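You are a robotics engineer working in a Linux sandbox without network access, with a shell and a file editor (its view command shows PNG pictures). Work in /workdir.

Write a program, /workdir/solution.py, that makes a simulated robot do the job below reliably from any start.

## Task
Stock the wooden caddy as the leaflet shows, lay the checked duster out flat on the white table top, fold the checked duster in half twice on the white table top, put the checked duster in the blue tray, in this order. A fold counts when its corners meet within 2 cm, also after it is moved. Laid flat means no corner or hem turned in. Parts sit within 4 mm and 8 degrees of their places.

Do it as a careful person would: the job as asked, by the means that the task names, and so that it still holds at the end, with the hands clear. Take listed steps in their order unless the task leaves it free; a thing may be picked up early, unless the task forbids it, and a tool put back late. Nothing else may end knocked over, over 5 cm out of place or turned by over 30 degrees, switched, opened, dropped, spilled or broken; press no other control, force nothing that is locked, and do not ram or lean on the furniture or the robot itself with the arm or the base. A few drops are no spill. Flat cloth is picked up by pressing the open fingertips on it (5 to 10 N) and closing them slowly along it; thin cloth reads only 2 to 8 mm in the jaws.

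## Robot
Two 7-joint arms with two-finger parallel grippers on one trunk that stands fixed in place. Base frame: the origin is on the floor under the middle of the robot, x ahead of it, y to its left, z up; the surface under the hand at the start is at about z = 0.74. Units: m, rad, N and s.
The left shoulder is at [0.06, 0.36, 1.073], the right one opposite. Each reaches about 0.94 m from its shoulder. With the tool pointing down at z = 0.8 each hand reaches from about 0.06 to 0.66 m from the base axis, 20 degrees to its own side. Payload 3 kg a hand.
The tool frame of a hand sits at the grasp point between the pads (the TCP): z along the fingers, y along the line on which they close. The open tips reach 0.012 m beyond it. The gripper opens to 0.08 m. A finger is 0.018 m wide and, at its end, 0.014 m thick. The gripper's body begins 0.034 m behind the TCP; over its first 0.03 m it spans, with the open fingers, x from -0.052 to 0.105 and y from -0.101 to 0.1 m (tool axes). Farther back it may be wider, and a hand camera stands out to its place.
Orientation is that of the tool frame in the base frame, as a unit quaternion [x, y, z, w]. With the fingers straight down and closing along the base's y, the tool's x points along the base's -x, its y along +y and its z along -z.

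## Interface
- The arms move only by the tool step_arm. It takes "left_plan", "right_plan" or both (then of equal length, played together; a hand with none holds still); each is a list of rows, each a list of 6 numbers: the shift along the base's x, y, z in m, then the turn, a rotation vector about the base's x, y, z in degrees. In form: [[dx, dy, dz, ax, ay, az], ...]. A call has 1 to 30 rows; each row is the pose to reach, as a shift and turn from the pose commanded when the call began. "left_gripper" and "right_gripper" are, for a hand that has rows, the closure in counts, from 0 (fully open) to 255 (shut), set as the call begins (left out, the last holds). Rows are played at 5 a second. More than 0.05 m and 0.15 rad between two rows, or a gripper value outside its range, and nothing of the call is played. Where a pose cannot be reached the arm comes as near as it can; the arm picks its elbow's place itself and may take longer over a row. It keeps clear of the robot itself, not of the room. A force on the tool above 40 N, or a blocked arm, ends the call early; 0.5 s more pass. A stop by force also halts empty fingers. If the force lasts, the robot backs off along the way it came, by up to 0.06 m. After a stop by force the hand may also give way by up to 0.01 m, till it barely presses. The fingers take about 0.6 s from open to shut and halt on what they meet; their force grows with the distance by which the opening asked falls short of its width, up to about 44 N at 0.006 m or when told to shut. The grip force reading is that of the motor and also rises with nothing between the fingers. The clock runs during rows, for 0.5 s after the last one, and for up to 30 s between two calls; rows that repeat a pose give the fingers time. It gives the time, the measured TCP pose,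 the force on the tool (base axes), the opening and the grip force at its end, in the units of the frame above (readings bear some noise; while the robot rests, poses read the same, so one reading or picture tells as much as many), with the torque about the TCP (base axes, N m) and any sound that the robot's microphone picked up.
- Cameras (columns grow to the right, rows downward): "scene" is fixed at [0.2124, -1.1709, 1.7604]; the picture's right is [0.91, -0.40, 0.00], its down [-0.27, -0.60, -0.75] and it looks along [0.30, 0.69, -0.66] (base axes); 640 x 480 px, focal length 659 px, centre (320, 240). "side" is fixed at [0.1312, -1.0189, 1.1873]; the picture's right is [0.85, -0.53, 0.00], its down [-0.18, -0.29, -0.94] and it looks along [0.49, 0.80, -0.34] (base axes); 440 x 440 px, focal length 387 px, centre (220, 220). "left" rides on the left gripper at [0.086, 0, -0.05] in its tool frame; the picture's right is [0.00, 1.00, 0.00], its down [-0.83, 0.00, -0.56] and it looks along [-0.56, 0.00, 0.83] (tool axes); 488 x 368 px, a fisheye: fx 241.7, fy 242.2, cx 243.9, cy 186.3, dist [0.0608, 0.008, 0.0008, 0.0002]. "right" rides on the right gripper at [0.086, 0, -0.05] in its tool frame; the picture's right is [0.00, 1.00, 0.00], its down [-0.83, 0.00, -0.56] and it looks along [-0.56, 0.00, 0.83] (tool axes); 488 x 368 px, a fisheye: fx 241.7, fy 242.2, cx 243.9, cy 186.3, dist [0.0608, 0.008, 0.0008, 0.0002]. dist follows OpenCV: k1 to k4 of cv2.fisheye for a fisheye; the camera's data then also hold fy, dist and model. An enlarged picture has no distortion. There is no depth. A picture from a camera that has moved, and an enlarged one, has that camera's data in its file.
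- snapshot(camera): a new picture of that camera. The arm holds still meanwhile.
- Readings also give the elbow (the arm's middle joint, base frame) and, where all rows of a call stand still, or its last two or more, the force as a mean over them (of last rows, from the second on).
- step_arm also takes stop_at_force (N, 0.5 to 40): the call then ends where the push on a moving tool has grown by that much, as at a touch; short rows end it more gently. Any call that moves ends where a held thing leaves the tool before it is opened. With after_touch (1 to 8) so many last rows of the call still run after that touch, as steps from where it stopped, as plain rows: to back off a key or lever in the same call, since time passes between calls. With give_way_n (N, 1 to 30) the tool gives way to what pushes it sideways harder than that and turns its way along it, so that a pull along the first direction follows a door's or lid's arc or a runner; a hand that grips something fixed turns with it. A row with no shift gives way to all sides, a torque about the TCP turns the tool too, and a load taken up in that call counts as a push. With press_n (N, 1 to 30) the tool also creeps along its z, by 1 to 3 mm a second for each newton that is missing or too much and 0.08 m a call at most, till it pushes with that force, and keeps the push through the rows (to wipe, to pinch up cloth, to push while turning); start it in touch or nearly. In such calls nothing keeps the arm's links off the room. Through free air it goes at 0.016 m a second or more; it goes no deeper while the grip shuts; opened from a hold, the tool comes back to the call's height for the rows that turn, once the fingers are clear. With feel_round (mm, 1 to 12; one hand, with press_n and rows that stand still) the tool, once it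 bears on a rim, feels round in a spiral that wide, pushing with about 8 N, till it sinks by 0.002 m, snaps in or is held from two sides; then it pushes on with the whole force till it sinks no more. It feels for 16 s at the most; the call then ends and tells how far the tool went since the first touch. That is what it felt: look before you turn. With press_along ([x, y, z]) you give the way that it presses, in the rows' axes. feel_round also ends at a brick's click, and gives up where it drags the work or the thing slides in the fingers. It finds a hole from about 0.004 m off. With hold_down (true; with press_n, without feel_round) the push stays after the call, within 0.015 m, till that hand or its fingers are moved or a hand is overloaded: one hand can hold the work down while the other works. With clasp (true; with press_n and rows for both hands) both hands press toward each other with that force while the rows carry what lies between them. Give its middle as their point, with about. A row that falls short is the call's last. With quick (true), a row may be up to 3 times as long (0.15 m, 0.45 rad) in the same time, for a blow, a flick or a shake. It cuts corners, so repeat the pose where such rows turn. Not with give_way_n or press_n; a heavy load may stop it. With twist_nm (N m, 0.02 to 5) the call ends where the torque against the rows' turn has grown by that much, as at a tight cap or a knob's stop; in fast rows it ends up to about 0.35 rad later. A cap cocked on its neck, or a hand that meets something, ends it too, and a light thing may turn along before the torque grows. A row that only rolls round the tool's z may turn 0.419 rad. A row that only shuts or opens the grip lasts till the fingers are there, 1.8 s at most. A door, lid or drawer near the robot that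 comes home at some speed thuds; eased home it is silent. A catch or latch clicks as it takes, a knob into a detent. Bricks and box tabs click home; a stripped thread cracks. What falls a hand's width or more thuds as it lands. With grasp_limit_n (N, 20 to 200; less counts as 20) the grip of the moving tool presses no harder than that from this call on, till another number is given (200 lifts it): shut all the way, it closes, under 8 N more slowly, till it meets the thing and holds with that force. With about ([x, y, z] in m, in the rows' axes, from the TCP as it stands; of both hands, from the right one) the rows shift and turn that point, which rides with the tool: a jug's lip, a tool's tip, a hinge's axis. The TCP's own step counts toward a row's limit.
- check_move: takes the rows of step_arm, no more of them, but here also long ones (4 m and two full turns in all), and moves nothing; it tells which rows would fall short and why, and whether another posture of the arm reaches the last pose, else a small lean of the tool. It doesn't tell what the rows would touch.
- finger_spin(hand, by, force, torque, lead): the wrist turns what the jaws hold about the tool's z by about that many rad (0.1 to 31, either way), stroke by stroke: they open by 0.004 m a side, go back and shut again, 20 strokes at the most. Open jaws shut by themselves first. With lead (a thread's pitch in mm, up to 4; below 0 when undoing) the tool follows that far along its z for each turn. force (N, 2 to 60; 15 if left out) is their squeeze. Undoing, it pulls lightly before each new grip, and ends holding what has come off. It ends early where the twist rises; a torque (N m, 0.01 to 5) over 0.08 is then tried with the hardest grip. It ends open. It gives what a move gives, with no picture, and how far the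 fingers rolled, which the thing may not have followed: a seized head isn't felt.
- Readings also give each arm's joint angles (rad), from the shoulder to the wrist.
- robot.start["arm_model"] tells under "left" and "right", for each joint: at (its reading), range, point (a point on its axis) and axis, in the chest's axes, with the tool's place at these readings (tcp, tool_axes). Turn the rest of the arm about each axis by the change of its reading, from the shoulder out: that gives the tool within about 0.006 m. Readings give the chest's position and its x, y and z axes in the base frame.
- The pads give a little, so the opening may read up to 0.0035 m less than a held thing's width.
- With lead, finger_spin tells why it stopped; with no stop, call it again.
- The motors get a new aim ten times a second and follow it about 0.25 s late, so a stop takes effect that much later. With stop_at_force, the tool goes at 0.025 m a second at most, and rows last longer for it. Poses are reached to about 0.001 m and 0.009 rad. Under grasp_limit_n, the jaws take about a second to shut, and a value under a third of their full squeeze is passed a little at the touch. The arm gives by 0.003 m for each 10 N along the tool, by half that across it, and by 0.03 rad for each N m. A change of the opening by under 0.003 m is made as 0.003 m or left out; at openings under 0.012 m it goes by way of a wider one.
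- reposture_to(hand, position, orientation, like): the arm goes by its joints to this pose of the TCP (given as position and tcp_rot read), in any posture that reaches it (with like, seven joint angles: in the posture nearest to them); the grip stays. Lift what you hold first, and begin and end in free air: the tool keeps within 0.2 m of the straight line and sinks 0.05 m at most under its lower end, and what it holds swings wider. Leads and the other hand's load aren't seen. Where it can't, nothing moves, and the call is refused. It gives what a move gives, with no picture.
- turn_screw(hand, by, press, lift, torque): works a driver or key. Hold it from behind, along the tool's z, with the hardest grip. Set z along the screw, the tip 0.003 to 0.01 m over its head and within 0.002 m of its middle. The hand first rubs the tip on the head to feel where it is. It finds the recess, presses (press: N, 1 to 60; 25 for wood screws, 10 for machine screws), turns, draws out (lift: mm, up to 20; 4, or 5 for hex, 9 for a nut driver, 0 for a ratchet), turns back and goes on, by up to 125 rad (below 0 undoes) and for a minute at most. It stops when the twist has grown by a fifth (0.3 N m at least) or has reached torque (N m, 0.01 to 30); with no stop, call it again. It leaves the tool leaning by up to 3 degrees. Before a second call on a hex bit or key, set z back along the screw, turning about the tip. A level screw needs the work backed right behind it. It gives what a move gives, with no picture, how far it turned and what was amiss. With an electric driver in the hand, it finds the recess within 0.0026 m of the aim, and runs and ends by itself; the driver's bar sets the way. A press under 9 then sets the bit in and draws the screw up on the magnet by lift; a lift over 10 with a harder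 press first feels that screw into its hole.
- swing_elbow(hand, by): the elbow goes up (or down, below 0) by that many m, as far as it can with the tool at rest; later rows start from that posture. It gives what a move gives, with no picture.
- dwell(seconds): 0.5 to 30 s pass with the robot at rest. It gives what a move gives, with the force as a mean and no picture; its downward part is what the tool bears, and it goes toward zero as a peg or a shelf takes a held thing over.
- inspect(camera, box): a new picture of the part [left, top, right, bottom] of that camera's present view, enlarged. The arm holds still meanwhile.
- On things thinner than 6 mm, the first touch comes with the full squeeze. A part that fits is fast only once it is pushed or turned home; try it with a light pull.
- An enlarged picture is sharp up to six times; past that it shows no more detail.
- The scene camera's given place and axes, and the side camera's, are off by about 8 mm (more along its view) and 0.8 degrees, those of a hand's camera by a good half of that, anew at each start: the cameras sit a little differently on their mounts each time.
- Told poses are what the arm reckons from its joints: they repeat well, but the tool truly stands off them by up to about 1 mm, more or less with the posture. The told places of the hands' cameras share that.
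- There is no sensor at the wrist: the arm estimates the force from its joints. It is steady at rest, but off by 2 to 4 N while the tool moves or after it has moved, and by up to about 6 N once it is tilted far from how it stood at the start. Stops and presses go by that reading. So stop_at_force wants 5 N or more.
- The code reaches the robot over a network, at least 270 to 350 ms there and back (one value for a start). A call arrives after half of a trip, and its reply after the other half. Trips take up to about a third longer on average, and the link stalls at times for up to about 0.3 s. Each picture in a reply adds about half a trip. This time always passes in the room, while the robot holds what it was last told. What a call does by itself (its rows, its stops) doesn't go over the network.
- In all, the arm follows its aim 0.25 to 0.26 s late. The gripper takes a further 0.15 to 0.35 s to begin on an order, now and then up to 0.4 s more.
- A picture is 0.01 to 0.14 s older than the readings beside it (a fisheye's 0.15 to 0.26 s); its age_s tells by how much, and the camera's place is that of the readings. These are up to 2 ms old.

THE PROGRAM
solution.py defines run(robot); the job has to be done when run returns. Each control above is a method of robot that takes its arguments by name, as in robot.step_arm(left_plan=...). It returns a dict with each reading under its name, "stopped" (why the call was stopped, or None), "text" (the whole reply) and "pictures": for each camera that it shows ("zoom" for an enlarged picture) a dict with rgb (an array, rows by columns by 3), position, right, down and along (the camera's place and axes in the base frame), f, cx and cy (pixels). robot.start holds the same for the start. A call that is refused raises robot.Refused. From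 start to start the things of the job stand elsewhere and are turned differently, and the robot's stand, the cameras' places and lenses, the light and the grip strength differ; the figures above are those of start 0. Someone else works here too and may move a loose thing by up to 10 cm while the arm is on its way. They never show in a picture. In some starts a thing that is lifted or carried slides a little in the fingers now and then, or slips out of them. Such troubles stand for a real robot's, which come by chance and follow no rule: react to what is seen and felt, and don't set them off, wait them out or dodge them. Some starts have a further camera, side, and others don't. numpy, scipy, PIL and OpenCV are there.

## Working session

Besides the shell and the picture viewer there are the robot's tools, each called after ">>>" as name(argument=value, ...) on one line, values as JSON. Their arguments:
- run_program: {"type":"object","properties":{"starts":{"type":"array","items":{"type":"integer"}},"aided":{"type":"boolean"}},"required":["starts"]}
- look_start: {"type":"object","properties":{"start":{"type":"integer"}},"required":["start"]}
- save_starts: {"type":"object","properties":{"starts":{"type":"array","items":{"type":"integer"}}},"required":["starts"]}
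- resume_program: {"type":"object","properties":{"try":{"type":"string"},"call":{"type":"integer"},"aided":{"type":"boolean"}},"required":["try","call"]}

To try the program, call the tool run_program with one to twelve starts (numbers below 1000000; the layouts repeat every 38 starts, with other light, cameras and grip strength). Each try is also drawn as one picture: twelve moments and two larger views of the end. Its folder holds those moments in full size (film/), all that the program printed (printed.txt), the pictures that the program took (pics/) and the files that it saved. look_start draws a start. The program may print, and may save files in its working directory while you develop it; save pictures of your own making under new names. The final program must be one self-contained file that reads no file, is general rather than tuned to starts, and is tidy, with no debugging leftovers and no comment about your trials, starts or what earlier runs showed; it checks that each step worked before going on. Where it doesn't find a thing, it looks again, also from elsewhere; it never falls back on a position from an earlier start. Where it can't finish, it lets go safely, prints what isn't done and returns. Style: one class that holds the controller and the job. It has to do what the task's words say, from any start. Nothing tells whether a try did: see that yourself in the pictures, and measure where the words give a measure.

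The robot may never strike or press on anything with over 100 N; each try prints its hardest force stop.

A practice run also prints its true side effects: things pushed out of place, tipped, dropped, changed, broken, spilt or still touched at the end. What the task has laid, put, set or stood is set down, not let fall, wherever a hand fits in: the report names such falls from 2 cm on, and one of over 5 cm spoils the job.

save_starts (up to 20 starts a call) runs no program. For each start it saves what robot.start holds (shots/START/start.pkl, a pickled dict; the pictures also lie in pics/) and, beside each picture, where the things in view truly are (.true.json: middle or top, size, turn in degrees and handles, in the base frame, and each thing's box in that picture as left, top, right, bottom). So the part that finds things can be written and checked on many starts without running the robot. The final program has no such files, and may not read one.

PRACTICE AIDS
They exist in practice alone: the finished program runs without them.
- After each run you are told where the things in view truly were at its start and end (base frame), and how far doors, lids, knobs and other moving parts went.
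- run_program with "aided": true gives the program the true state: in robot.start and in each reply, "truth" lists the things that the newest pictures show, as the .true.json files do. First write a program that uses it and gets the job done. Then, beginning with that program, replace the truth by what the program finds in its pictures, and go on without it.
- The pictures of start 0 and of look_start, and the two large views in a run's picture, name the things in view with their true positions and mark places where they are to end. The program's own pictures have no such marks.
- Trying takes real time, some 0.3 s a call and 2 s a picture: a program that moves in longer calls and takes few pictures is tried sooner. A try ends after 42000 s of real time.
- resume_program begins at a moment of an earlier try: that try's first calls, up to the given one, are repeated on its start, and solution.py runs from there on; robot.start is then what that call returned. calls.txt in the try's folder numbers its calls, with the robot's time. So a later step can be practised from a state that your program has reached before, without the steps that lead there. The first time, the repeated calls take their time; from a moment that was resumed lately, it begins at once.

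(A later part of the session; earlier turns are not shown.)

View /workdir/runs/122_start314/film.png

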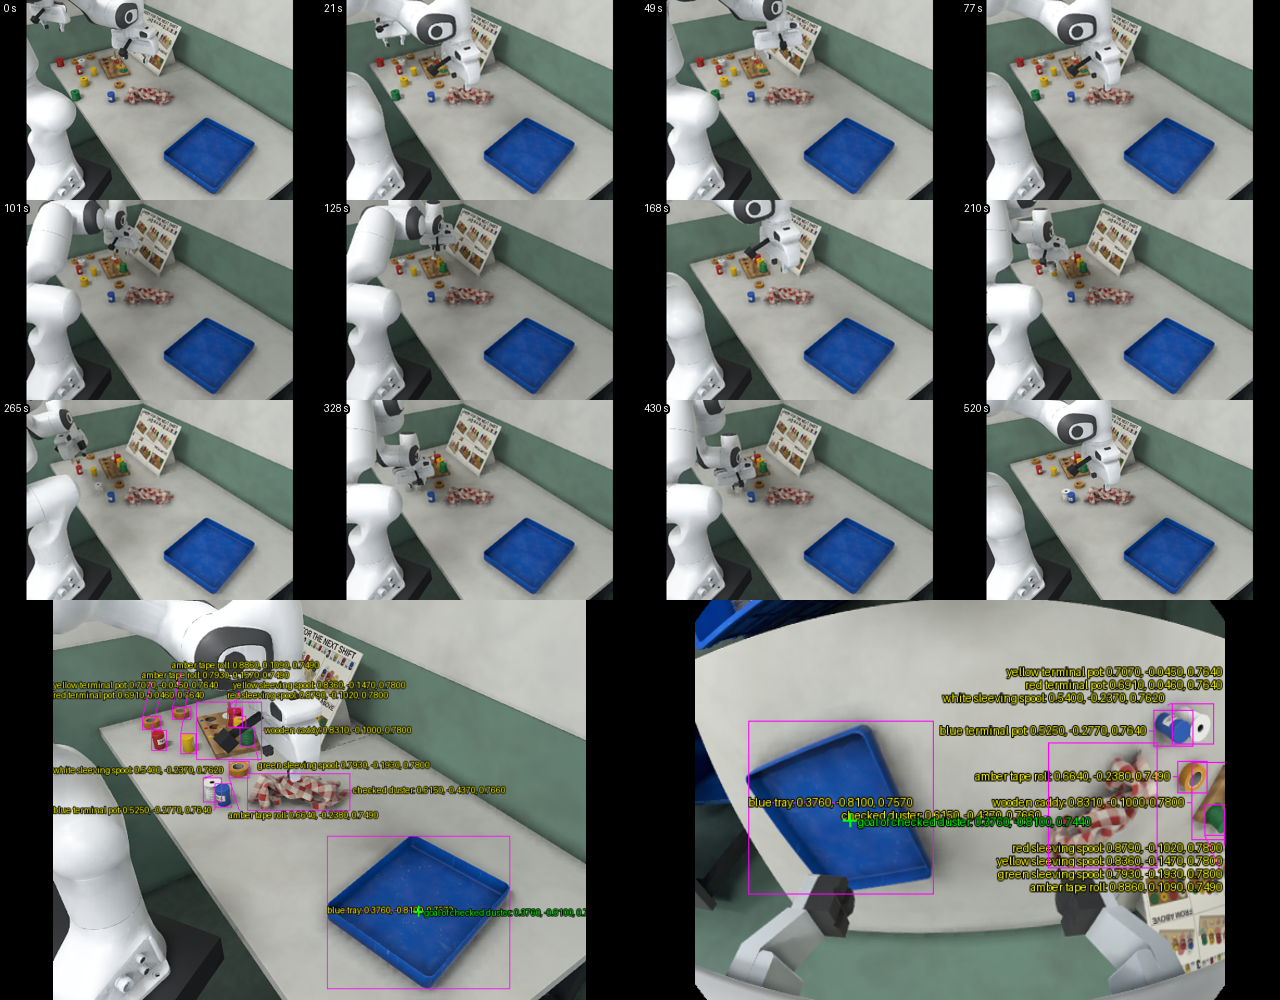

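```bash
cd /workdir && cp solution.py solution_122.py && cp -r src src_122 && cat src/a_head.py src/f_stock.py
```

```text
"""Stock the caddy, lay the duster flat, fold it twice and put it in the tray.

Lengths are in metres and angles in radians, in the base frame unless said
otherwise. A pose is a 4 x 4 matrix; a place on the table is (x, y, yaw).
"""
import itertools
from collections import namedtuple
from contextlib import suppress

import cv2
import numpy as np
from scipy import ndimage
from scipy.optimize import least_squares
from scipy.spatial.transform import Rotation

STEPS = ("stocking the caddy", "laying the duster flat", "folding it twice", "putting it in the tray",
         "drawing the tray back")

HANDS = ("left", "right")
OTHER = {"left": "right", "right": "left"}
SIDE = {"left": 1.0, "right": -1.0}
FULL_OPEN = 0.08
CAMERA_SEAT = np.array([0.086, 0.0, -0.05])
STAND_HALF = np.array([0.165, 0.51])
COLUMN_RADIUS = 0.1
NO_LOAD = np.empty((0, 4))
ELBOW_SWING = np.array([-0.8, 0.0, 1.0, 0.0, 0.0, 0.0, 0.0])

TABLE_Z = 0.74
TABLE_HALF = np.array([0.352, 0.685])
TRAY_HALF = np.array([0.145, 0.1175])
TRAY_HEIGHT = 0.035
TRAY_FLOOR = 0.004
LEAFLET_HALF_WIDTH = 0.21
LEAFLET_HEIGHT = 0.265
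LEAFLET_SETBACK = 0.096
LEAFLET_DEPTH = 0.193

GLARE_GAIN = 0.69
HUES = {"red": 2, "amber": 32, "yellow": 49, "green": 141, "blue": 221}
BOARD_HALF = np.array([0.066, 0.126])
BOARD_Z = TABLE_Z + 0.018
PEG_RADIUS, PEG_Z, DISC_RADIUS = 0.005, TABLE_Z + 0.07, 0.026
HOLE_RADIUS, HOLE_Z, DOT_RADIUS, DOT_X = 0.0173, TABLE_Z + 0.006, 0.0063, -0.056
POST_RADIUS, POST_Z, POST_XY = 0.014, TABLE_Z + 0.08, (-0.031, -0.088)
CARRY_Z = POST_Z + 0.02
JAW_PLAY = 0.011
CADDY_LEEWAY = 0.04
SPINS = np.radians(np.arange(0, 360, 10))

DUSTER_HALF = np.array([0.207, 0.157])
FOLDED_HALF, QUARTER_HALF = DUSTER_HALF[::-1] / [1, 2], DUSTER_HALF[::-1] / 2
CHECK = 0.0356
HEM_STRIPE = 0.0055
HEAP_Z = TABLE_Z + 0.07
PINCH_Z = TABLE_Z + 0.014
THINNEST, DOUBLE, FOURFOLD = 0.0012, 0.00215, 0.0034
SLIDE_SPAN, TIP_SPAN, WIDE_SPAN = 0.02, 0.042, 0.07
RETRY_SPANS = (TIP_SPAN, WIDE_SPAN, 0.052, FULL_OPEN)
INSET = 0.031
NARROWEST = 0.16
LONGEST_HANG = 0.5
DRAG = 0.06
EDGE_GAP = 0.035
PRESS_REACH, FOLD_REACH = 0.36, 0.77
HOVER = 0.08
# Where a corner of the duster, or the crease that ends there, is patted: how far in along each of its sides.
CORNER_PATS = np.linspace((0.025, 0.025), (0.004, 0.004), 3)
CREASE_PATS = np.linspace((0.008, 0.145), (0.008, 0.015), 6)
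OVERHANG = 0.0105
SIDESTEPS = 0.03 * np.array(sorted(range(-6, 7), key=abs))
HOOK_TILT, HOOK_INSET, HOOK_DEPTH = 0.25, 0.02, 0.016
# How far inside the table's edge and how high over it a hand goes, as its outer finger lifts a hem and, on the last
# leg, the jaws shut: on the very hem for a fold, and on enough cloth to catch all four layers for stowing it.
FOLD_HOOK = ((0.012, 0.07), (0.014, 0.016), (0.028, 0.0065), (0.035, 0.0115), (0.035, 0.025), (0.004, 0.0215))
STOW_HOOK = ((0.008, 0.073), (0.008, 0.011), (0.025, 0.009), (0.035, 0.014), (0.035, 0.028), (0.009, 0.021))
# The stations of a plan that begins with such a hook.
HOOKED, SHUT, DRAWN, RAISED, APEX = 4, 8, 9, 10, 11

# A round part: its radius, the radius of its bore, its height, its outer rims as (radius, height),
# how high over its foot it is gripped, and the height at which it enters its seat.
Shape = namedtuple("Shape", "name radius bore height rims grip mouth")
SPOOL = Shape("spool", 0.022, 0.0058, 0.044, ((0.022, 0.0), (0.022, 0.044)), 0.033, PEG_Z)
POT = Shape("pot", 0.018, 0.0, 0.048, ((0.016, 0.002), (0.018, 0.039), (0.018, 0.048)), 0.041, BOARD_Z)
ROLL = Shape("tape roll", 0.027, 0.017, 0.019, ((0.027, 0.0), (0.027, 0.019)), 0.02, POST_Z)

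# A part: where its foot is and which way its axis points. The leaflet's steps give that in the caddy's frame.
Part = namedtuple("Part", "colour shape spot axis", defaults=[(0.0, 0.0, 1.0)])
STOCK = (Part("green", SPOOL, (0.036, -0.093, BOARD_Z)), Part("yellow", SPOOL, (0.036, -0.031, BOARD_Z)),
         Part("red", SPOOL, (0.036, 0.031, BOARD_Z)), Part("white", SPOOL, (0.036, 0.093, BOARD_Z)),
         Part("yellow", POT, (-0.028, -0.019, HOLE_Z)), Part("red", POT, (-0.028, 0.037, HOLE_Z)),
         Part("blue", POT, (-0.028, 0.093, HOLE_Z)),
         *(Part("amber", ROLL, (*POST_XY, BOARD_Z + below * ROLL.height)) for below in range(3)))

# A fold: the half sides and least thickness of the sheet, how far off the far hem the near one is laid,
# and by what share of any extra cloth in the jaws the hands stop short.
Fold = namedtuple("Fold", "half thickness stagger heed")
FIRST_FOLD = Fold(DUSTER_HALF, THINNEST, (0.0, -0.0035), 1.0)
SECOND_FOLD = Fold(FOLDED_HALF, DOUBLE, (-0.005, 0.0), 0.33)

# A way to take cloth: how much it promises, the two spots to pinch, how far it will hang, and whether nearly open.
Hold = namedtuple("Hold", "merit spots hang opened")


    # ------------------------------------------------------------ stocking the caddy

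    def plan_handling(self, hand, held, parts, spins, without=None, gaps=(0.0,), squeeze=0.0):
        """Plan the way straight down from carrying height to where a part rests as one of parts.

        held is the part's pose in the tool frame, spins are the turns about its axis to choose from.
        Where the hand does not fit, the way may end short by one of gaps, or pass low things closer by squeeze.
        Ways that were blocked cost more.
        """
        choices = []
        for part in parts:
            lift = max(CARRY_Z - hull_of(part, 0.0)[:, 2].min(), 0.05)
            for spin, short in grid(spins, gaps):
                low = pose_of(part) @ upright((0, 0, 0), spin) @ np.linalg.inv(held)
                if low[2, 2] < -0.5:
                    blocked = sum((np.abs(low - pose) < [0.3, 0.3, 0.3, 0.03]).all() for pose in self.blocked)
                    choices.append((150 * short + 3 * abs(low[2, 1]) + 3 * blocked,
                                    [shifted(low, up) for up in (lift, short + 0.03, short)]))
        obstacles = np.array([block(self.table, TABLE_HALF, TABLE_Z - 0.001), *self.obstacles(without)])
        obstacles[(TABLE_Z < obstacles[:, 6]) & (obstacles[:, 6] < CARRY_Z), 5:] -= squeeze
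        return self.plan({hand: choices}, span_of(part.shape, held) + JAW_PLAY, 0.002, obstacles) if choices else None

    def plan_seating(self, hand, held, step):
        """Plan the way of a held part down into its seat."""
        gaps = (0.0, 0.006, 0.011, 0.015) if step.shape is ROLL else (0.0, 0.005)
        return self.plan_handling(hand, held, [step._replace(spot=to_base(self.caddy, step.spot))], SPINS, gaps=gaps)

    def plan_standing(self, hand, held, step):
        """Plan the way of a held part down to stand on a free spot."""
        return self.plan_handling(hand, held, [step._replace(spot=self.free_spot())], SPINS, gaps=(0.0, 0.017))

    def plan_laying(self, hand, held, step):
        """Plan the way of a held part down to lie on a free spot, end on to the table's edge."""
        middle = self.free_spot() + [0, 0, step.shape.radius]
        parts = [step._replace(spot=middle - axis * step.shape.height / 2, axis=axis)
                 for axis in circle([0, 0, 0], 1, 24) if axis[:2] @ heading(self.table[2]) < -0.9]
        return self.plan_handling(hand, held, parts, (0.0, np.pi))

    def free_spot(self):
        """A spot of the table with room about it, in easy reach of both hands."""
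        spots = self.on_table(np.arange(-0.26, 0.1, 0.02), np.arange(-0.5, 0.6, 0.02), [0.0])[:, :2]
        inland = 0.7 * (TABLE_HALF - np.abs(to_local(self.table, spots))).min(1)
        room = np.min([inland, *(side_gap(obstacle, spots) for obstacle in self.obstacles())], 0)
        strain = sum(np.maximum(np.abs(length(spots - self.shoulder(hand)) - 0.55) - 0.1, 0) for hand in HANDS)
        return at_height(spots[np.argmax(np.minimum(room, 0.15) - 0.3 * strain)], TABLE_Z)

    def plan_pick(self, part, step, ends):
        """Plan to take a part so that it can be put down for a step by the first of the planners ends that can.

        Gives the plan, the part's pose in the tool frame and that planner, or None.
        """
        versions = [part, flipped(part)] if part.shape.bore and not stands(part) else [part]
        for squeeze, end in itertools.product((0.0, 0.003, 0.006), ends):
            best, least = None, np.inf
            grips = grips_of(part) + makeshift_grips(part.shape) * (end == self.plan_laying)
            for (cost, grip), hand in itertools.product(grips, HANDS):
                cost, held = cost + length(part.spot[:2] - self.shoulder(hand)), np.linalg.inv(grip)
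                pick = cost < least and self.plan_handling(hand, held, versions, SPINS, without=part, squeeze=squeeze)
                put = pick and end(hand, held, step)
                if put and cost + pick[hand]["cost"] + put[hand]["cost"] < least:
                    best, least = (pick, held, end), cost + pick[hand]["cost"] + put[hand]["cost"]
            if best:
                return best
        return None

    def plan_turn(self, wanted, step):
        """Plan to seat a part, or to set it down for a better grip or, if it is hemmed in, to set a neighbour aside.

        Gives the part to be taken and its step with what plan_pick gives, or None.
        """
        for part in sorted(self.loose, key=lambda other: length(other.spot - wanted.spot)):
            own = step if part[:2] == step[:2] else Part(*part[:3])
            ends = [self.plan_standing] if stands(part) else [self.plan_standing, self.plan_laying]
            ends = [self.plan_seating] * (own is step and stands(part)) + ends
            found = length(part.spot - wanted.spot) < 0.14 and self.plan_pick(part, own, ends)
            if found:
                return part, own, *found
        return None

    def locate(self, step, mishap):
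        """A loose part of the sort that a step needs. After a mishap it is sought about that spot first."""
        known = [part for part in self.loose if part[:2] == step[:2]]
        if known and mishap is None:
            return min(known, key=lambda part: (stands(part), length(part.spot - self.free_spot())))
        for offset in (None, 0.0, 0.06, -0.06) if mishap is not None else (0.0, 0.06, -0.06):
            if offset is None:
                views = [view for view in [self.look_at(mishap, 0.3, slant=0.2)] if view is not None]
                for view in views:
                    self.follow_caddy(view)
            else:
                views = self.survey(offset)
                self.take_stock(views)
                self.loose = [part for part in self.loose if part[:2] != step[:2]]
            for spot in self.stray_spots(views, step.colour) if views else ():
                part = self.examine(step, spot, 0.5 if offset else 0.65)
                if part is not None:
                    self.loose = [other for other in self.loose if length(middle_of(other) - middle_of(part)) > 0.03]
                    self.loose.append(part)
                    self.find_parts(views)
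                    return part
        raise RuntimeError("it was not found")

    def holds(self, hand, shape):
        """Whether the jaws stand as wide as a part."""
        return min(2 * shape.radius, self.spans[hand]) - 0.0095 < self.opening(hand) < self.spans[hand] + 0.0035

    def pick_part(self, part, plan, held, sure=False):
        """Take up a part as planned. Gives its pose in the tool frame, or None if it seems to have been moved."""
        (hand, way), = plan.items()
        self.take_up(plan)
        if not sure:
            self.find_parts([self.look(hand)])
        shifts = [now.spot - part.spot for now in self.loose if now[:2] == part[:2]]
        if not shifts or length(shifts).min() > 0.005:
            return None
        top, near, low = (shifted(pose, level=min(shifts, key=length)) for pose in way["path"])
        self.spans[hand] = span_of(part.shape, held)
        self.move({hand: [top, near]}, opening=self.spans[hand] + JAW_PLAY)
        self.loose = [other for other in self.loose if length(middle_of(other) - middle_of(part)) > 0.012]
        if self.move({hand: [low]}, step=0.005, stop_at_force=8) and self.aim[hand][2, 3] > low[2, 3] + 0.004:
            self.blocked.append(low)
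            raise RuntimeError("the fingers met something on the way down")
        self.set_jaws([hand], 0.0, grasp_limit_n=30)
        if not self.holds(hand, part.shape):
            self.release(hand)
            raise RuntimeError("the fingers did not close on it")
        held = np.linalg.inv(self.pose(hand)) @ low @ held
        held[1, 3] = -held[1, 2] * part.shape.height / 2
        shell = [circle([0, 0, up], part.shape.radius - 0.007, 8) for up in (0.007, part.shape.height - 0.007)]
        self.load[hand] = np.insert(transform(held, np.vstack(shell)), 3, 0.009, 1)
        self.move({hand: [near, top]}, step=0.025)
        return held

    def follow_caddy(self, view):
        """The caddy's exact pose in a view that shows it, also if it has been moved; else None."""
        pose = self.fit_caddy(view)
        if pose is None:
            nearby = self.caddy + grid(*[np.arange(-0.12, 0.13, 0.015)] * 2, np.arange(-0.75, 0.8, 0.15))
            pose = self.fit_caddy(view) if self.find_caddy([view], nearby) else None
        return pose

    def held_pose(self, view, shape, held):
        """The pose of a held part in the tool frame, as the camera of that hand sees it; it may have slid."""
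        whole, expected = dict(view, image=view["whole"]), view["tool"] @ held
        steady, share = self.fit_part(whole, shape, expected, (0.002, 0.002, 0, 0, 0, 0))
        slid, slid_share = self.fit_part(whole, shape, expected, (0.004, 0.002, 0.004, 0, 0.1, 0), (14, 10, 6, 4, 2))
        print("  held", (np.linalg.inv(expected) @ steady)[:2, 3] * 1000, round(share, 2), (np.linalg.inv(expected) @ slid)[:3, 3] * 1000, np.degrees(slid[:2, 2]), round(slid_share, 2))  # dev
        return np.linalg.inv(view["tool"]) @ (slid if slid_share > max(share + 0.25, 0.55) else steady)

    def insert(self, hand, held, seat, mouth, short):
        """Lower a held part through the mouth of its seat, feeling for it if need be. Tells whether it went in."""
        for _ in range(3):
            miss = at_height(seat, mouth + 0.004) - (self.pose(hand) @ held)[:3, 3]
            if length(miss[:2]) < 0.001 and abs(miss[2]) < 0.003:
                break
            self.move({hand: [shifted(self.aim[hand], up, miss) for up in (0.0, miss[2])]}, 0.025, settle=1)
        for again in (False, True):
            if again and (self.pose(hand) @ held)[2, 3] > mouth - 0.003:
                self.move({hand: [self.aim[hand]]}, settle=2, press_n=8, feel_round=4, press_along=[0, 0, -1])
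            sink = (self.pose(hand) @ held)[2, 3] - seat[2] - short
            self.move({hand: [shifted(self.aim[hand], -sink)]}, 0.005, stop_at_force=7 + 7 * again)
            print("  left", ((self.pose(hand) @ held)[:3, 3] - seat) * 1000, short)  # dev
            if (self.pose(hand) @ held)[2, 3] < seat[2] + short + 0.005:
                return True
        return False

    def carry(self, hand, shape, plan):
        """Carry a held part to the start of a plan."""
        if plan is None:
            raise RuntimeError("the hand cannot put it there")
        self.take_up(plan)
        if not self.holds(hand, shape):
            raise RuntimeError("it slipped from the fingers")

    def seat_part(self, hand, held, step):
        """Set a held part in its seat, let go, and see that it sits there."""
        for attempt in range(4):
            plan, planned = self.plan_seating(hand, held, step), to_base(self.caddy, step.spot)
            self.carry(hand, step.shape, plan)
            view, before = self.look(hand), held
            self.note_held(view, held, step)  # dev
            caddy, held = self.follow_caddy(view), self.held_pose(view, step.shape, held)
            if caddy is None and attempt % 2 == 0:
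                self.take_stock(self.survey())
                continue
            caddy = upright([*self.caddy[:2], 0.0], self.caddy[2]) if caddy is None else caddy
            if length(transform(caddy, step.spot) - planned) < 0.008 and length(turn_between(before, held)) < 0.07:
                top, _, low = plan[hand]["path"]
                short = max((low @ before)[2, 3] - step.spot[2], 0.0)
                if self.insert(hand, held, transform(caddy, step.spot), step.shape.mouth, short):
                    break
                self.move({hand: [shifted(self.aim[hand], top[2, 3] - self.aim[hand][2, 3])]}, 0.02)
        else:
            raise RuntimeError("it would not go into its seat")
        self.release(hand)
        if not self.sits(self.look(hand), step):
            raise RuntimeError("it does not sit in its place")

    def sits(self, view, step):
        """Whether a view shows the top of a step's part just where it belongs."""
        self.fit_caddy(view)
        shape, seat = step.shape, upright(to_base(self.caddy, step.spot))
        strokes = np.vstack([rim([0, 0, shape.height], radius) for radius in (shape.radius, shape.bore) if radius])
        pose, share = fit_edges(view, strokes, seat, (0.002, 0.002, 0, 0, 0, 0))
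        face = transform(pose, circle([0, 0, shape.height], shape.radius - 0.004))
        filled = np.nan_to_num(sample(view, face, tint(view["whole"], step.colour))).mean()
        print("  sits", (pose - seat)[:2, 3] * 1000, share, filled)  # dev
        return (share > 0.28 or shape is ROLL) and filled > 0.25 and length((pose - seat)[:2, 3]) < 0.0035

    def set_down(self, hand, held, step, planner):
        """Set a held part down on the table, where the planner finds room. One that lies may roll and is sought."""
        plan = planner(hand, held, step)
        self.carry(hand, step.shape, plan)
        _, near, low = plan[hand]["path"]
        self.move({hand: [near, shifted(low, 0.012)]}, 0.025)
        self.move({hand: [shifted(low, -0.002)]}, 0.004, stop_at_force=6)
        self.release(hand)
        if planner == self.plan_standing:
            self.loose.append(step._replace(spot=at_height((low @ held)[:2, 3], TABLE_Z)))

    def empty_hand(self, hand, held, step, pick):
        """After a mishap, set a part that is still held on a free spot or where it was picked, and open the hand."""
        for planner in (self.plan_standing, self.plan_laying, lambda *_: pick):
            if len(self.load[hand]) and self.holds(hand, step.shape):
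                with suppress(RuntimeError):
                    self.rise(hand)
                    self.set_down(hand, held, step, planner)
        if len(self.load[hand]) and self.holds(hand, step.shape):
            self.lower_nearby(hand)
        self.release(hand)
        self.set_jaws([hand], FULL_OPEN)

    def lower_nearby(self, hand):
        """Lower a part, just as it is held, onto the nearest roomy spot that the hand gets to in a straight line."""
        spots = self.on_table(np.arange(-0.22, 0.23, 0.04), np.arange(-0.54, 0.55, 0.04), [0.0])[:, :2]
        here = self.aim[hand]
        for spot in spots[np.argsort(length(spots - here[:2, 3]) - 10 * np.minimum(self.free_room(spots), 0.13))][:60]:
            over, down = (shifted(here, up, spot - here[:2, 3]) for up in (0.0, PINCH_Z - here[2, 3]))
            if self.can_follow(hand, [over, down]):
                self.move({hand: [over]}, exact=False)
                self.move({hand: [down]}, 0.005, exact=False, stop_at_force=6)
                return

    def release(self, hand):
        """Let go of a part and rise clear of it."""
        self.set_jaws([hand], self.spans[hand] + JAW_PLAY)
        self.load[hand] = NO_LOAD
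        self.rise(hand)

    def rise(self, hand):
        """Take a hand straight up till it is over all the things on the table."""
        if self.aim[hand][2, 3] < CARRY_Z + 0.03:
            self.move({hand: [shifted(self.aim[hand], CARRY_Z + 0.04 - self.aim[hand][2, 3])]}, 0.03)

    def shift_caddy(self, part):
        """Draw the caddy by its post away from a part that it hems in, but not so far that it is out of place."""
        shifts = circle([0, 0, 0], CADDY_LEEWAY, 24)[:, :2] - self.caddy_shift
        boards = to_base(self.caddy, along_sides(rectangle(BOARD_HALF))) + np.vstack([shifts, [0, 0]])[:, None]
        others = [thing for thing in self.obstacles() if not within(self.caddy, BOARD_HALF, thing[:2])]
        gaps = length(boards - middle_of(part)[:2]).min(1)
        gains = (gaps - gaps[-1]) * (gap(others, at_height(boards, TABLE_Z + 0.002)).min(1) > 0.002)
        if gaps[-1] > 0.13 or gains.max() < 0.01:
            raise RuntimeError("no hand can get at it")
        post, shift = to_base(self.caddy, POST_XY), shifts[gains.argmax()]
        tracks = [np.array([[*post, yaw, POST_Z - 0.005], [*post + shift, yaw, POST_Z + 0.025]])
                  for yaw in np.arange(0, np.pi, 0.4)]
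        plan = self.cheapest(self.plan_pinches({hand: track}, 0.046, pressed=()) for hand in HANDS for track in tracks)
        if self.take_hold(plan, 0.046):
            self.nudge(dict.fromkeys(plan, shift), 0.005, stop_at_force=20)
            self.caddy, self.caddy_shift = self.caddy + [*shift, 0.0], self.caddy_shift + shift
        self.let_go(plan, 0.046)
        self.follow_caddy(self.look(*plan))

    def stock_part(self, step, mishap=None):
        """Bring a part into its seat: make room and regrip it where need be, and seek it about the spot of a mishap."""
        doubted = np.zeros(3)
        for _ in range(16):
            part = self.locate(step, mishap)
            if part.axis[2] > 0.99 and length(part.spot - to_base(self.caddy, step.spot)) < 0.004:
                self.loose = [other for other in self.loose if other is not part]
                break
            turn, mishap = self.plan_turn(part, step), None
            if turn is None:
                print("Trouble hemmed")  # dev
                self.shift_caddy(part)
                continue
            part, sort, plan, held, end = turn
            (hand,) = plan
            print("  plan", hand, part.colour, end.__name__, np.degrees(np.arccos(-held[2, 2])), span_of(part.shape, held))  # dev
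            try:
                held = self.pick_part(part, plan, held, sure=length(part.spot - doubted) < 0.005)
                if held is None:
                    doubted = part.spot
                    self.loose = [other for other in self.loose if length(other.spot - part.spot) > 0.003]
                elif part.shape is POT and stands(part) and self.opening(hand) < 2 * POT.rims[0][0] + 0.0005:
                    self.turn_over(hand, part)
                elif end == self.plan_seating:
                    self.seat_part(hand, held, step)
                    break
                else:
                    self.set_down(hand, held, sort, end)
            except RuntimeError as trouble:
                print(f"Trouble with the {part.colour} {part.shape.name}: {trouble}")
                self.note_trouble(part)  # dev
                self.empty_hand(hand, held, sort, plan)
            mishap = self.aim[hand][:3, 3] if self.missing(*step[:2]) > 0 else None
        else:
            raise RuntimeError("it kept going astray")
        self.seated.append(step)

    def reseat_pots(self):
        """See that the work on the duster has tilted no pot in its hole, and seat any such pot anew."""
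        view = self.look_at(self.caddy[:2], 0.24, slant=0.2)
        if view is None or self.follow_caddy(view) is None:
            print("Trouble caddy unseen")  # dev
            return
        for step in [step for step in STOCK if step.shape is POT and not self.sits(view, step)]:
            print("Trouble pot tilted")  # dev
            self.seated = [other for other in self.seated if other is not step]
            self.heap = [block([*self.duster, self.table[2]], DUSTER_HALF[[0, 0]], TABLE_Z + 0.005)]
            with suppress(RuntimeError):
                self.stock_part(step, to_base(self.caddy, step.spot))
            self.heap = []

    def turn_over(self, hand, part):
        """Put back a pot whose slim end has shown that it stands on its lid, so that it can be turned."""
        self.move({hand: [shifted(self.aim[hand], TABLE_Z + POT.grip + 0.012 - self.aim[hand][2, 3])]}, 0.025)
        self.move({hand: [shifted(self.aim[hand], -0.014)]}, 0.004, stop_at_force=6)
        self.release(hand)
        self.loose.append(flipped(part))
```

```bash
cd /workdir && cat src/e_parts.py src/k_run.py
```

```text
    # ------------------------------------------------------------ seeing the caddy and its parts

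    def caddy_obstacles(self, without=None):
        """The caddy, the parts and the crumpled duster, which yields about the part left out, as obstacles.

        Till the caddy is found, the whole table counts as that high.
        """
        if self.caddy is None:
            return [block(self.table, TABLE_HALF, POST_Z)]
        heap = np.array(self.heap)
        for cloth in heap if without is not None else ():
            cloth[5] -= max(without.shape.radius + 0.012 - side_gap(cloth, middle_of(without)), 0)
        return [block(self.caddy, BOARD_HALF, BOARD_Z),
                block([*to_base(self.caddy, POST_XY), 0.0], (0, 0), POST_Z, POST_RADIUS),
                *(block([*to_base(self.caddy, part.spot)[:2], 0.0], (0, 0), PEG_Z, PEG_RADIUS)
                  for part in STOCK if part.shape is SPOOL),
                *(block_of(part) for part in self.loose + self.in_caddy() if part is not without), *heap]

    def in_caddy(self):
        """The parts that are seated, with their spots in the base frame."""
        return [part._replace(spot=to_base(self.caddy, part.spot)) for part in self.seated]

    def find_caddy(self, views, places):
        """Find the caddy by its pattern of colours, searching from places. Tells whether it was seen."""
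        marks = {"amber": [at_height(grid([-0.06, 0.0, 0.06], [-0.118, -0.06, 0.005, 0.063, 0.118]), BOARD_Z)]}
        for part in STOCK[:-3]:
            z = part.spot[2] + part.shape.height if part in self.seated else (part.spot[2] + BOARD_Z) / 2
            radius = 0.016 if part.shape.bore else 0.006
            marks.setdefault(part.colour, []).append(circle([*part.spot[:2], z], radius, 6))
        layers = [(view, tint(view["image"], colour), np.vstack(points))
                  for colour, points in marks.items() for view in views if colour != "white"]

        def likeness(places, _):
            found = np.hstack([sample(view, to_base(places[:, None], points), image) for view, image, points in layers])
            return np.nansum(found, 1, keepdims=True) / np.maximum(np.isfinite(found).sum(1, keepdims=True), 35)

        place, marks = best_place(likeness, places, 0.016, 0.003, BOARD_HALF[1])
        self.contrast = marks  # dev
        if marks[0] > 0.5:
            self.caddy = place
        return marks[0] > 0.5

    def fit_caddy(self, view):
        """The caddy's exact pose in a view, or None if it is not seen about where it stood."""
        outline = along_sides(at_height(rectangle(BOARD_HALF), BOARD_Z))
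        strokes = [np.stack([outline[:-4], outline[4:]], 1), rim([*POST_XY, POST_Z], POST_RADIUS - 0.0025, 20)]
        for part in STOCK[:-3]:
            if part in self.seated:
                strokes.append(rim(np.add(part.spot, [0, 0, part.shape.height]), part.shape.radius))
            elif part.shape is SPOOL:
                strokes.append(rim(part.spot, DISC_RADIUS))
            else:
                strokes += [rim([*part.spot[:2], BOARD_Z], HOLE_RADIUS),
                            rim([DOT_X, part.spot[1], BOARD_Z], DOT_RADIUS)]
        start = upright([*self.caddy[:2], 0.0], self.caddy[2])
        pose, share = fit_edges(view, np.vstack(strokes), start, (0.005, 0.005, 0, 0, 0, 0.05))
        self.share = share  # dev
        if share < 0.35:
            return None
        self.caddy = np.array([*pose[:2, 3], bearing(pose[:2, 0])])
        return pose

    def find_heap(self, views):
        """Find the crumpled duster, as the largest patch of reddish checks, and keep it as an obstacle."""
        spots = level_grid(self.table, 0.78, 0.004, TABLE_Z + 0.02)
        votes = []
        for view in views:
            vote = sample(view, spots, reddish(view["image"]) * ~self.on_leaflet(view))
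            votes.append(np.where(unit(view["frame"][:3, 3] - spots)[..., 2] > 0.65, vote - 0.4, np.nan))
        checks = (np.nansum(votes, 0) > 0) & within(self.table, TABLE_HALF, spots)
        checks &= ~within(self.caddy, BOARD_HALF, spots)
        patches, count = ndimage.label(ndimage.binary_closing(checks, iterations=2))
        if count:
            patch = np.float32(spots[patches == 1 + np.bincount(patches.ravel())[1:].argmax(), :2])
            self.duster, way = line_through(patch)
            pieces = np.array_split(patch[np.argsort(patch @ way)], 4)
            self.heap = [block([*middle, np.radians(turn)], np.array(sides) / 2 - 0.01, HEAP_Z, 0.016)
                         for middle, sides, turn in map(cv2.minAreaRect, pieces)]

    def accounted_for(self, view, colour):
        """The pixels of a view where things already known may show a colour."""
        hulls = [hull_of(part) for part in self.loose + self.in_caddy() if colour in (part.colour, "white")]
        for part in STOCK:
            if part.colour == colour and part.shape is not ROLL:
                radius = DISC_RADIUS if part.shape is SPOOL else HOLE_RADIUS
                hulls.append(circle(to_base(self.caddy, [*part.spot[:2], BOARD_Z]), radius + 0.002))
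            if part[:2] == (colour, POT):
                hulls.append(circle(to_base(self.caddy, [DOT_X, part.spot[1], BOARD_Z]), DOT_RADIUS + 0.002))
        if colour == "amber":
            hulls += [hull_of_block(wood) for wood in self.caddy_obstacles()[:6]]
        if colour == "blue":
            hulls.append(hull_of_block(block(self.tray, TRAY_HALF, TABLE_Z + TRAY_HEIGHT), 0.005))
        if colour in ("red", "white"):
            hulls += map(hull_of_block, self.heap)
        beyond_table = colour in ("blue", "white") and ~within(self.table, TABLE_HALF - 0.006, ground(view))
        return covered(view, hulls) | beyond_table

    def on_leaflet(self, view):
        """The pixels of a view that the leaflet takes up."""
        return covered(view, [] if self.leaflet is None else [to_base(self.leaflet, along_sides(self.leaflet_card()))])

    def part_marks(self, view, raster, colour, shape):
        """How well a view bears out that a part's top lies at each point of a 2 mm raster; NaN if it cannot tell."""
        share = tint(view["image"], colour) * (colour == "white" or ~self.accounted_for(view, colour))
        layers = np.dstack([share, view["image"].max(-1), self.on_leaflet(view)])
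        share, value, on_card = np.moveaxis(np.nan_to_num(sample(view, raster, layers), nan=-1.0), -1, 0)
        usable = (value >= 0) & (unit(view["frame"][:3, 3] - raster)[..., 2] > 0.55)
        if self.leaflet is not None:
            usable &= (on_card <= 0) | (to_local(self.leaflet, raster)[..., 0] < 0.01)
        radius, bore = shape.radius / 0.002, shape.bore / 0.002
        face = (bore + 1 if bore else -1, radius - 1)
        light = np.maximum(ring_mean(value, *face), 1)
        if colour == "white":
            beyond = np.clip((ring_mean(value, radius + 1, radius + 3) / light - 0.8) / 0.3, 0, 1)
        else:
            beyond = ring_mean(share, radius + 1, radius + 3)
        if shape is SPOOL:
            middle = np.clip(1.5 * ring_mean(value, -1, bore - 1) / light - 0.6, 0, 1)
        else:
            middle = ring_mean(share, -1, bore - 1) if bore else np.abs(ring_mean(value, -1, 2) / light - 1)
        usable = ring_mean(np.float32(usable), -1, radius + 2) > 0.98
        usable &= within(self.table, TABLE_HALF - 0.005, raster) & ~within(self.caddy, BOARD_HALF, raster)
        return np.where(usable, ring_mean(share, *face) - 0.6 * beyond - 1.2 * middle, np.nan)

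    def find_parts(self, views):
        """Bring the list of standing parts up to date, as far as views show the table."""
        eyes = np.array([view["frame"][:3, 3] for view in views])
        reach = 1.4 * (eyes[:, 2:] - TABLE_Z) + 0.02
        low = np.clip((to_local(self.table, eyes) - reach).min(0), -TABLE_HALF - 0.05, TABLE_HALF - 0.1)
        high = np.clip((to_local(self.table, eyes) + reach).max(0), low + 0.1, TABLE_HALF + 0.03)
        spots = to_base(self.table, np.stack(np.meshgrid(*map(np.arange, low, high, (0.002, 0.002))), -1))
        for colour, shape in dict.fromkeys(part[:2] for part in STOCK):
            before = [part for part in self.loose if part[:2] == (colour, shape) and stands(part)]
            self.loose = [part for part in self.loose if part[:2] != (colour, shape) or not stands(part)]
            wanted = self.missing(colour, shape)
            if wanted <= 0:
                continue
            raster = at_height(spots, TABLE_Z + shape.height)
            marks = np.array([self.part_marks(view, raster, colour, shape) for view in views])
            weights = length(eyes[:, None, None] - raster) ** -6 * np.isfinite(marks)
            marks, seen = np.nansum(marks * weights, 0) / (weights.sum(0) + 1e-9), spots[weights.any(0)]
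            found = []
            while len(found) < wanted and marks.max() > 0.6:
                peak = np.unravel_index(marks.argmax(), marks.shape)
                pose, _ = self.fit_part(views[weights[(..., *peak)].argmax()], shape,
                                        upright(at_height(spots[peak], TABLE_Z)), (0.003, 0.003, 0, 0, 0, 0))
                self.marks = getattr(self, "marks", []) + [round(float(marks.max()), 2)]  # dev
                found.append(Part(colour, shape, pose[:3, 3]))
                marks[length(spots - spots[peak]) < 1.8 * shape.radius] = 0
            found += [part for part in before if (length(seen - part.spot[:2]) < 0.008).sum() < 45
                      and all(length(part.spot - new.spot) > 0.03 for new in found)]
            self.loose += found[:wanted]

    def missing(self, colour, shape):
        """How many parts of a sort are neither seated nor known to be anywhere else."""
        wanted, known = ([part[:2] for part in parts].count((colour, shape))
                         for parts in (STOCK, self.seated + self.loose))
        return wanted - known

    @staticmethod
    def fit_part(view, shape, pose, freedom, reaches=(4, 2.5, 2)):
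        """The exact pose of a part whose foot is about at pose, and how well its edges bear that out."""
        eye = transform(np.linalg.inv(pose), view["frame"][:3, 3])
        foot = rim([0, 0, shape.rims[0][1]], shape.rims[0][0], 90)
        strokes = [foot[unit(foot[:, 0, :2]) @ eye[:2] > shape.radius + 0.3 * length(eye[:2])],
                   rim([0, 0, shape.height], shape.radius, 60)]
        strokes += [rim([0, 0, shape.height], shape.bore, 20)] if shape.bore else []
        return fit_edges(view, np.vstack(strokes), pose, freedom, reaches)

    def stray_signs(self, view, colour):
        """From 0 to 1 for each pixel: whether it shows a thing of a colour that is not accounted for.

        A white spool is told from the table by its ridges.
        """
        image, known = view["image"], self.accounted_for(view, colour)
        signs = np.nan_to_num(tint(image, colour))
        if colour == "amber":
            known &= covered(view, map(hull_of, self.loose + self.in_caddy())) | (image[..., 2] > 0.38 * image[..., 0])
        if colour == "white":
            grey = np.log(view["whole"].mean(-1) + 20)
            detail = np.abs(cv2.GaussianBlur(grey, (0, 0), 0.6) - cv2.GaussianBlur(grey, (0, 0), 1.5))
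            neutral = np.ptp(image, axis=-1) < 0.16 * image.max(-1) + 6
            edges = np.uint8((detail > 0.02) & ndimage.minimum_filter(neutral & ~known, 7))
            backdrop = covered(view, [to_base(place, along_sides(at_height(rectangle(half - 0.004), z)))
                                      for place, half, z in ((self.caddy, BOARD_HALF, BOARD_Z),
                                                             (self.tray, TRAY_HALF - 0.008, TABLE_Z))])
            signs = np.float32((cv2.morphologyEx(edges, cv2.MORPH_CLOSE, disc(6)) > 0) | (backdrop & neutral))
        return signs * ~(known | ndimage.maximum_filter(self.on_leaflet(view), round(0.035 * view["focal"][0])))

    def stray_spots(self, views, colour):
        """The likeliest spots of a thing of a colour that is not accounted for, the best first."""
        spots = level_grid(self.table, 0.78, 0.004, TABLE_Z + 0.028)
        signs = []
        for view in views:
            layers = np.dstack([self.stray_signs(view, colour), view["image"][..., 0]])
            sign, seen = np.moveaxis(sample(view, spots, layers), -1, 0)
            signs.append(np.where(np.isfinite(seen) & (unit(view["frame"][:3, 3] - spots)[..., 2] > 0.6), sign, np.nan))
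        marks = ring_mean(np.nansum(signs, 0) / np.maximum(np.isfinite(signs).sum(0), 1), -1, 5)
        marks *= within(self.table, TABLE_HALF, spots)
        found = []
        while len(found) < 2 and marks.max() > 0.25:
            found.append(spots[np.unravel_index(marks.argmax(), marks.shape)])
            print("  stray spot", found[-1], marks.max())  # dev
            marks[length(spots - found[-1]) < 0.05] = 0
        return found

    def silhouette(self, view, colour, spot):
        """An enlarged view at a quarter of its size: 1 on the stray part about a spot, -1 off it, else about 0."""
        signs = ndimage.binary_opening(self.stray_signs(view, colour) > 0.5, iterations=10)
        blobs, count = ndimage.label(ndimage.maximum_filter(signs, 80))
        inside = np.zeros(signs.shape, np.uint8)
        if count:
            signs &= blobs == np.bincount(blobs[signs]).argmax()
            cv2.fillConvexPoly(inside, cv2.convexHull(cv2.findNonZero(np.uint8(signs))), 1)
        in_front = [hull_of_block(thing) for thing in self.caddy_obstacles()[1:]
                    if length(thing[:2] - view["frame"][:2, 3]) < length(spot[:2] - view["frame"][:2, 3])]
        unsure = covered(view, in_front) | self.on_leaflet(view) | np.isnan(view["image"][..., 0])
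        layer = np.where(inside, 1.0, np.where(unsure | self.accounted_for(view, colour), -0.05, -1.0))
        return cv2.resize(layer, None, fx=0.25, fy=0.25, interpolation=cv2.INTER_AREA)

    def fit_stray(self, views, step, spot, least):
        """The part, in any attitude, that best fits enlarged views of a spot; None if it scores less than least."""
        if step.colour == "white":
            match, layers = ridge_match, [edge_ways(view["image"]) for view in views]
        else:
            match, layers = outline_match, [self.silhouette(view, step.colour, spot) for view in views]

        def parts(guesses):
            axis = unit(guesses[..., 3:])
            return Part(step.colour, step.shape, guesses[..., :3] - axis * step.shape.height / 2, axis)

        chance = np.random.default_rng(0)
        axes = [(0, 0, 1), (0, 0, -1), *circle([0, 0, 0], 1, 12), *circle([0, 0, 1], 1, 6), *circle([0, 0, -1], 1, 6)]
        guesses = np.hstack([np.tile(spot, (len(axes), 1)), 0.03 * unit(axes)])
        for spread in np.geomspace(0.008, 0.0003, 30):
            changes = spread * chance.normal(size=(len(guesses), 20, 6)) * (np.arange(20) > 0)[:, None]
            trials = guesses[:, None] + changes
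            marks = match(views, layers, parts(np.concatenate(trials))).reshape(len(guesses), -1)
            order = np.argsort(-marks.max(1))[:max(len(guesses) - 1, 4)]
            guesses = trials[order, marks.argmax(1)[order]]
        part = parts(guesses[0])
        print("  stray", middle_of(part), part.axis, marks.max(1)[order])  # dev
        if marks.max() < least or hull_of(part, 0.0)[:, 2].min() < TABLE_Z - 0.008:
            return None
        return flipped(part) if step.shape.bore and part.axis[2] < 0 else part

    def examine(self, step, spot, least):
        """Look closely from several sides at a stray part about a spot. Gives it as it lies, or None."""
        outward, views = bearing(spot[:2]), []
        for turn, slant in ((0.0, 0.15), (-1.1, 0.7), (0.9, 0.7)):
            view = self.look_at(spot, 0.21, yaw=outward + turn, slant=slant)
            if view is not None:
                views.append(self.enlarge(view, spot, 0.06))
        self.note_stray(views, step, spot)  # dev
        part = self.fit_stray(views, step, spot, least) if len(views) > 1 else None
        if part is None or hull_of(part, 0.0)[:, 2].min() > TABLE_Z + 0.0035 or 0.15 < abs(part.axis[2]) < 0.98:
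            return part
        axis = unit(part.axis * ([0, 0, 1] if abs(part.axis[2]) > 0.5 else [1, 1, 0]))
        middle = at_height(middle_of(part), TABLE_Z + (part.shape.height / 2 if axis[2] else part.shape.radius))
        return part._replace(spot=middle - axis * part.shape.height / 2, axis=axis)


    # ------------------------------------------------------------ the job

    def stock_caddy(self):
        """Seat all the parts, in the leaflet's order."""
        self.get_bearings()
        for step in STOCK:
            try:
                self.stock_part(step)
            except RuntimeError as trouble:
                raise RuntimeError(f"the {step.colour} {step.shape.name}: {trouble}") from trouble
        self.steps_done = 1

    def put_duster_away(self):
        """Draw the tray aside, lay the duster flat, fold it twice and stow it. After a mishap all is done anew."""
        for slack in 0.001 * np.arange(6):
            self.drag_tray(self.on_table([-0.15], [-0.54], [0.0])[0])
            self.lay_flat(anew=slack > 0.0015)
            self.reseat_pots()
            self.steps_done = 2
            print("STAGE flat")  # dev
            try:
                self.pat_down(DUSTER_HALF, dict.fromkeys(range(4), CORNER_PATS), TABLE_Z + 0.0025)
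                self.fold(FIRST_FOLD)
                self.pat_down(FOLDED_HALF[::-1], {1: CREASE_PATS, 0: CORNER_PATS, 2: CREASE_PATS, 3: CORNER_PATS},
                              TABLE_Z + 0.004)
                self.fold(SECOND_FOLD)
                self.pat_down(QUARTER_HALF, {0: CORNER_PATS}, TABLE_Z + 0.005)
                self.check_folds(self.table[2], TABLE_Z + 0.005, slack + 0.0015)
                self.stow()
                self.pat_down(QUARTER_HALF, {2: CORNER_PATS}, TABLE_Z + TRAY_FLOOR + 0.005)
                corners = self.check_folds(self.table[2] + np.pi, TABLE_Z + TRAY_FLOOR + 0.005, slack)
                if not within(self.tray, TRAY_HALF + 0.005, corners).all():
                    raise RuntimeError("it does not lie in the tray")
                print("STAGE stowed", spread(TC(self)) if self.truth else 0)  # dev
                self.steps_done = 4
                return
            except RuntimeError as trouble:
                print(f"Trouble with the duster: {trouble}")
                self.steps_done = 1
                self.put_down()
        raise RuntimeError("it would not stay folded")

    def tidy_duster(self):
        """Put the duster away in the tray, and draw that back to where it stood."""
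        self.duster, self.heap = self.duster if self.heap else self.work_spot(), []
        self.see_tray()
        home = self.tray
        self.home = home  # dev
        try:
            self.put_duster_away()
        finally:
            self.drag_tray(home)
        print("STAGE home", spread(TC(self)) if self.truth else 0)  # dev

    def work(self):
        """Do the job, or tell what is not done and let go safely. The hands end clear of the work."""
        try:
            self.stock_caddy()
            self.tidy_duster()
            if len(self.seated) < len(STOCK):
                print(f"Not done: {STEPS[0]} (a pot no longer sits in its place)")
        except (RuntimeError, InterruptedError) as trouble:
            print(f"Not done: {', '.join(STEPS[self.steps_done:])} ({trouble})")
            self.put_down()
        for hand in HANDS:
            with suppress(RuntimeError, InterruptedError):
                self.park(hand)
```

```bash
cd /workdir && cut -c1-170 runs/122_start314/calls.txt | sed -n 95,265p; ls runs/122_start314/pics | tr '\n' ' '
```

```text
95 178.0 s step_arm
96 179.9 s step_arm
97 181.7 s step_arm
98 183.2 s reposture_to
99 185.2 s reposture_to
100 186.9 s step_arm
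101 188.5 s step_arm
102 189.7 s step_arm
103 191.3 s step_arm
104 199.0 s reposture_to
105 202.0 s reposture_to
106 202.3 s snapshot
107 204.3 s step_arm
108 206.5 s step_arm
109 208.4 s step_arm
110 210.2 s step_arm
111 211.7 s reposture_to
112 213.3 s step_arm
113 214.9 s step_arm
114 216.8 s step_arm
115 218.3 s step_arm
116 223.0 s snapshot
117 224.9 s step_arm
118 227.1 s step_arm
119 229.0 s step_arm
120 230.8 s step_arm
121 232.2 s reposture_to
122 233.8 s step_arm
123 235.5 s step_arm
124 237.3 s step_arm
125 238.9 s step_arm
126 244.3 s reposture_to
127 244.6 s snapshot
128 246.6 s step_arm
129 248.8 s step_arm
130 250.8 s step_arm
131 252.6 s step_arm
132 254.2 s step_arm
133 255.2 s step_arm
134 256.6 s step_arm
135 258.7 s reposture_to
136 259.0 s snapshot
137 260.9 s reposture_to
138 261.2 s snapshot
139 261.7 s inspect
140 264.9 s reposture_to
141 265.2 s snapshot
142 265.7 s inspect
143 270.3 s reposture_to
144 270.6 s snapshot
145 271.1 s inspect
146 279.7 s reposture_to
147 280.0 s snapshot
148 282.2 s step_arm
149 284.4 s step_arm
150 286.4 s step_arm
151 288.1 s step_arm
152 289.9 s reposture_to
153 291.5 s step_arm
154 293.1 s step_arm
155 294.5 s step_arm
156 296.1 s step_arm
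157 301.7 s reposture_to
158 302.0 s snapshot
159 303.9 s step_arm
160 306.1 s step_arm
161 307.8 s step_arm
162 309.6 s step_arm
163 311.1 s reposture_to
164 312.7 s step_arm
165 314.7 s step_arm
166 315.9 s step_arm
167 317.5 s step_arm
168 323.4 s reposture_to
169 323.7 s snapshot
170 325.6 s step_arm
171 327.8 s step_arm
172 329.7 s step_arm
173 331.6 s step_arm
174 333.0 s reposture_to
175 334.6 s step_arm
176 336.5 s step_arm
177 337.7 s step_arm
178 339.3 s step_arm
179 344.5 s snapshot
180 346.5 s step_arm
181 348.7 s step_arm
182 350.6 s step_arm
183 352.4 s step_arm
184 353.7 s reposture_to
185 355.3 s step_arm
186 357.4 s step_arm
187 358.8 s step_arm
188 360.4 s step_arm
189 365.1 s snapshot
190 367.0 s step_arm
191 369.2 s step_arm
192 371.1 s step_arm
193 372.9 s step_arm
194 374.2 s reposture_to
195 375.8 s step_arm
196 377.4 s step_arm
197 378.9 s step_arm
198 380.4 s step_arm
199 385.2 s snapshot
200 387.1 s step_arm
201 389.3 s step_arm
202 391.2 s step_arm
203 393.0 s step_arm
204 394.9 s step_arm
205 396.5 s step_arm
206 398.3 s step_arm
207 399.9 s step_arm
208 404.6 s snapshot
209 406.4 s step_arm
210 408.7 s step_arm
211 410.6 s step_arm
212 412.4 s step_arm
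213 414.1 s step_arm
214 415.7 s step_arm
215 417.3 s step_arm
216 418.9 s step_arm
217 423.7 s snapshot
218 425.5 s step_arm
219 427.7 s step_arm
220 430.1 s step_arm
221 431.9 s step_arm
222 433.6 s step_arm
223 435.2 s step_arm
224 436.9 s step_arm
225 438.5 s step_arm
226 443.2 s snapshot
227 445.1 s step_arm
228 447.3 s step_arm
229 449.2 s step_arm
230 451.0 s step_arm
231 452.8 s step_arm
232 454.4 s step_arm
233 455.6 s step_arm
234 457.2 s step_arm
235 462.6 s reposture_to
236 462.9 s snapshot
237 464.9 s step_arm
238 467.1 s step_arm
239 469.1 s step_arm
240 470.9 s step_arm
241 472.6 s step_arm
242 474.2 s step_arm
243 476.0 s step_arm
244 477.6 s step_arm
245 482.2 s snapshot
246 484.1 s step_arm
247 486.3 s step_arm
248 488.0 s step_arm
249 489.8 s step_arm
250 491.1 s reposture_to
251 492.7 s step_arm
252 494.6 s step_arm
253 496.0 s step_arm
254 497.7 s step_arm
255 502.6 s snapshot
256 504.5 s step_arm
257 506.7 s step_arm
258 508.6 s step_arm
259 510.4 s step_arm
260 511.7 s reposture_to
261 513.3 s step_arm
262 514.7 s step_arm
263 516.1 s step_arm
264 517.3 s step_arm
265 519.9 s reposture_to
000_left.json 000_left.png 000_right.json 000_right.png 000_scene.json 000_scene.png 000_side.json 000_side.png 005_left.json 005_left.png 008_left.json 008_left.png 010_left.json 010_left.png 012_left.json 012_left.png 015_left.json 015_left.png 018_left.json 018_left.png 020_left.json 020_left.png 024_right.json 024_right.png 027_right.json 027_right.png 029_right.json 029_right.png 031_right.json 031_right.png 034_right.json 034_right.png 037_right.json 037_right.png 039_right.json 039_right.png 043_right.json 043_right.png 046_right.json 046_right.png 048_right.json 048_right.png 052_left.json 052_left.png 053_scene.json 053_scene.png 057_right.json 057_right.png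 066_right.json 066_right.png 073_right.json 073_right.png 075_right.json 075_right.png 084_right.json 084_right.png 090_right.json 090_right.png 094_right.json 094_right.png 101_right.json 101_right.png 107_right.json 107_right.png 118_left.json 118_left.png 134_right.json 134_right.png 145_right.json 145_right.png 158_right.json 158_right.png 168_right.json 168_right.png 170_right.json 170_right.png 171_zoom.json 171_zoom.png 174_right.json 174_right.png 175_zoom.json 175_zoom.png 177_right.json 177_right.png 178_zoom.json 178_zoom.png 181_right.json 181_right.png 193_right.json 193_right.png 205_right.json 205_right.png 216_right.json 216_right.png 227_right.json 227_right.png 238_right.json 238_right.png 248_right.json 248_right.png 258_right.json 258_right.png 268_right.json 268_right.png 279_right.json 279_right.png 289_right.json 289_right.png 299_right.json 299_right.png 
```

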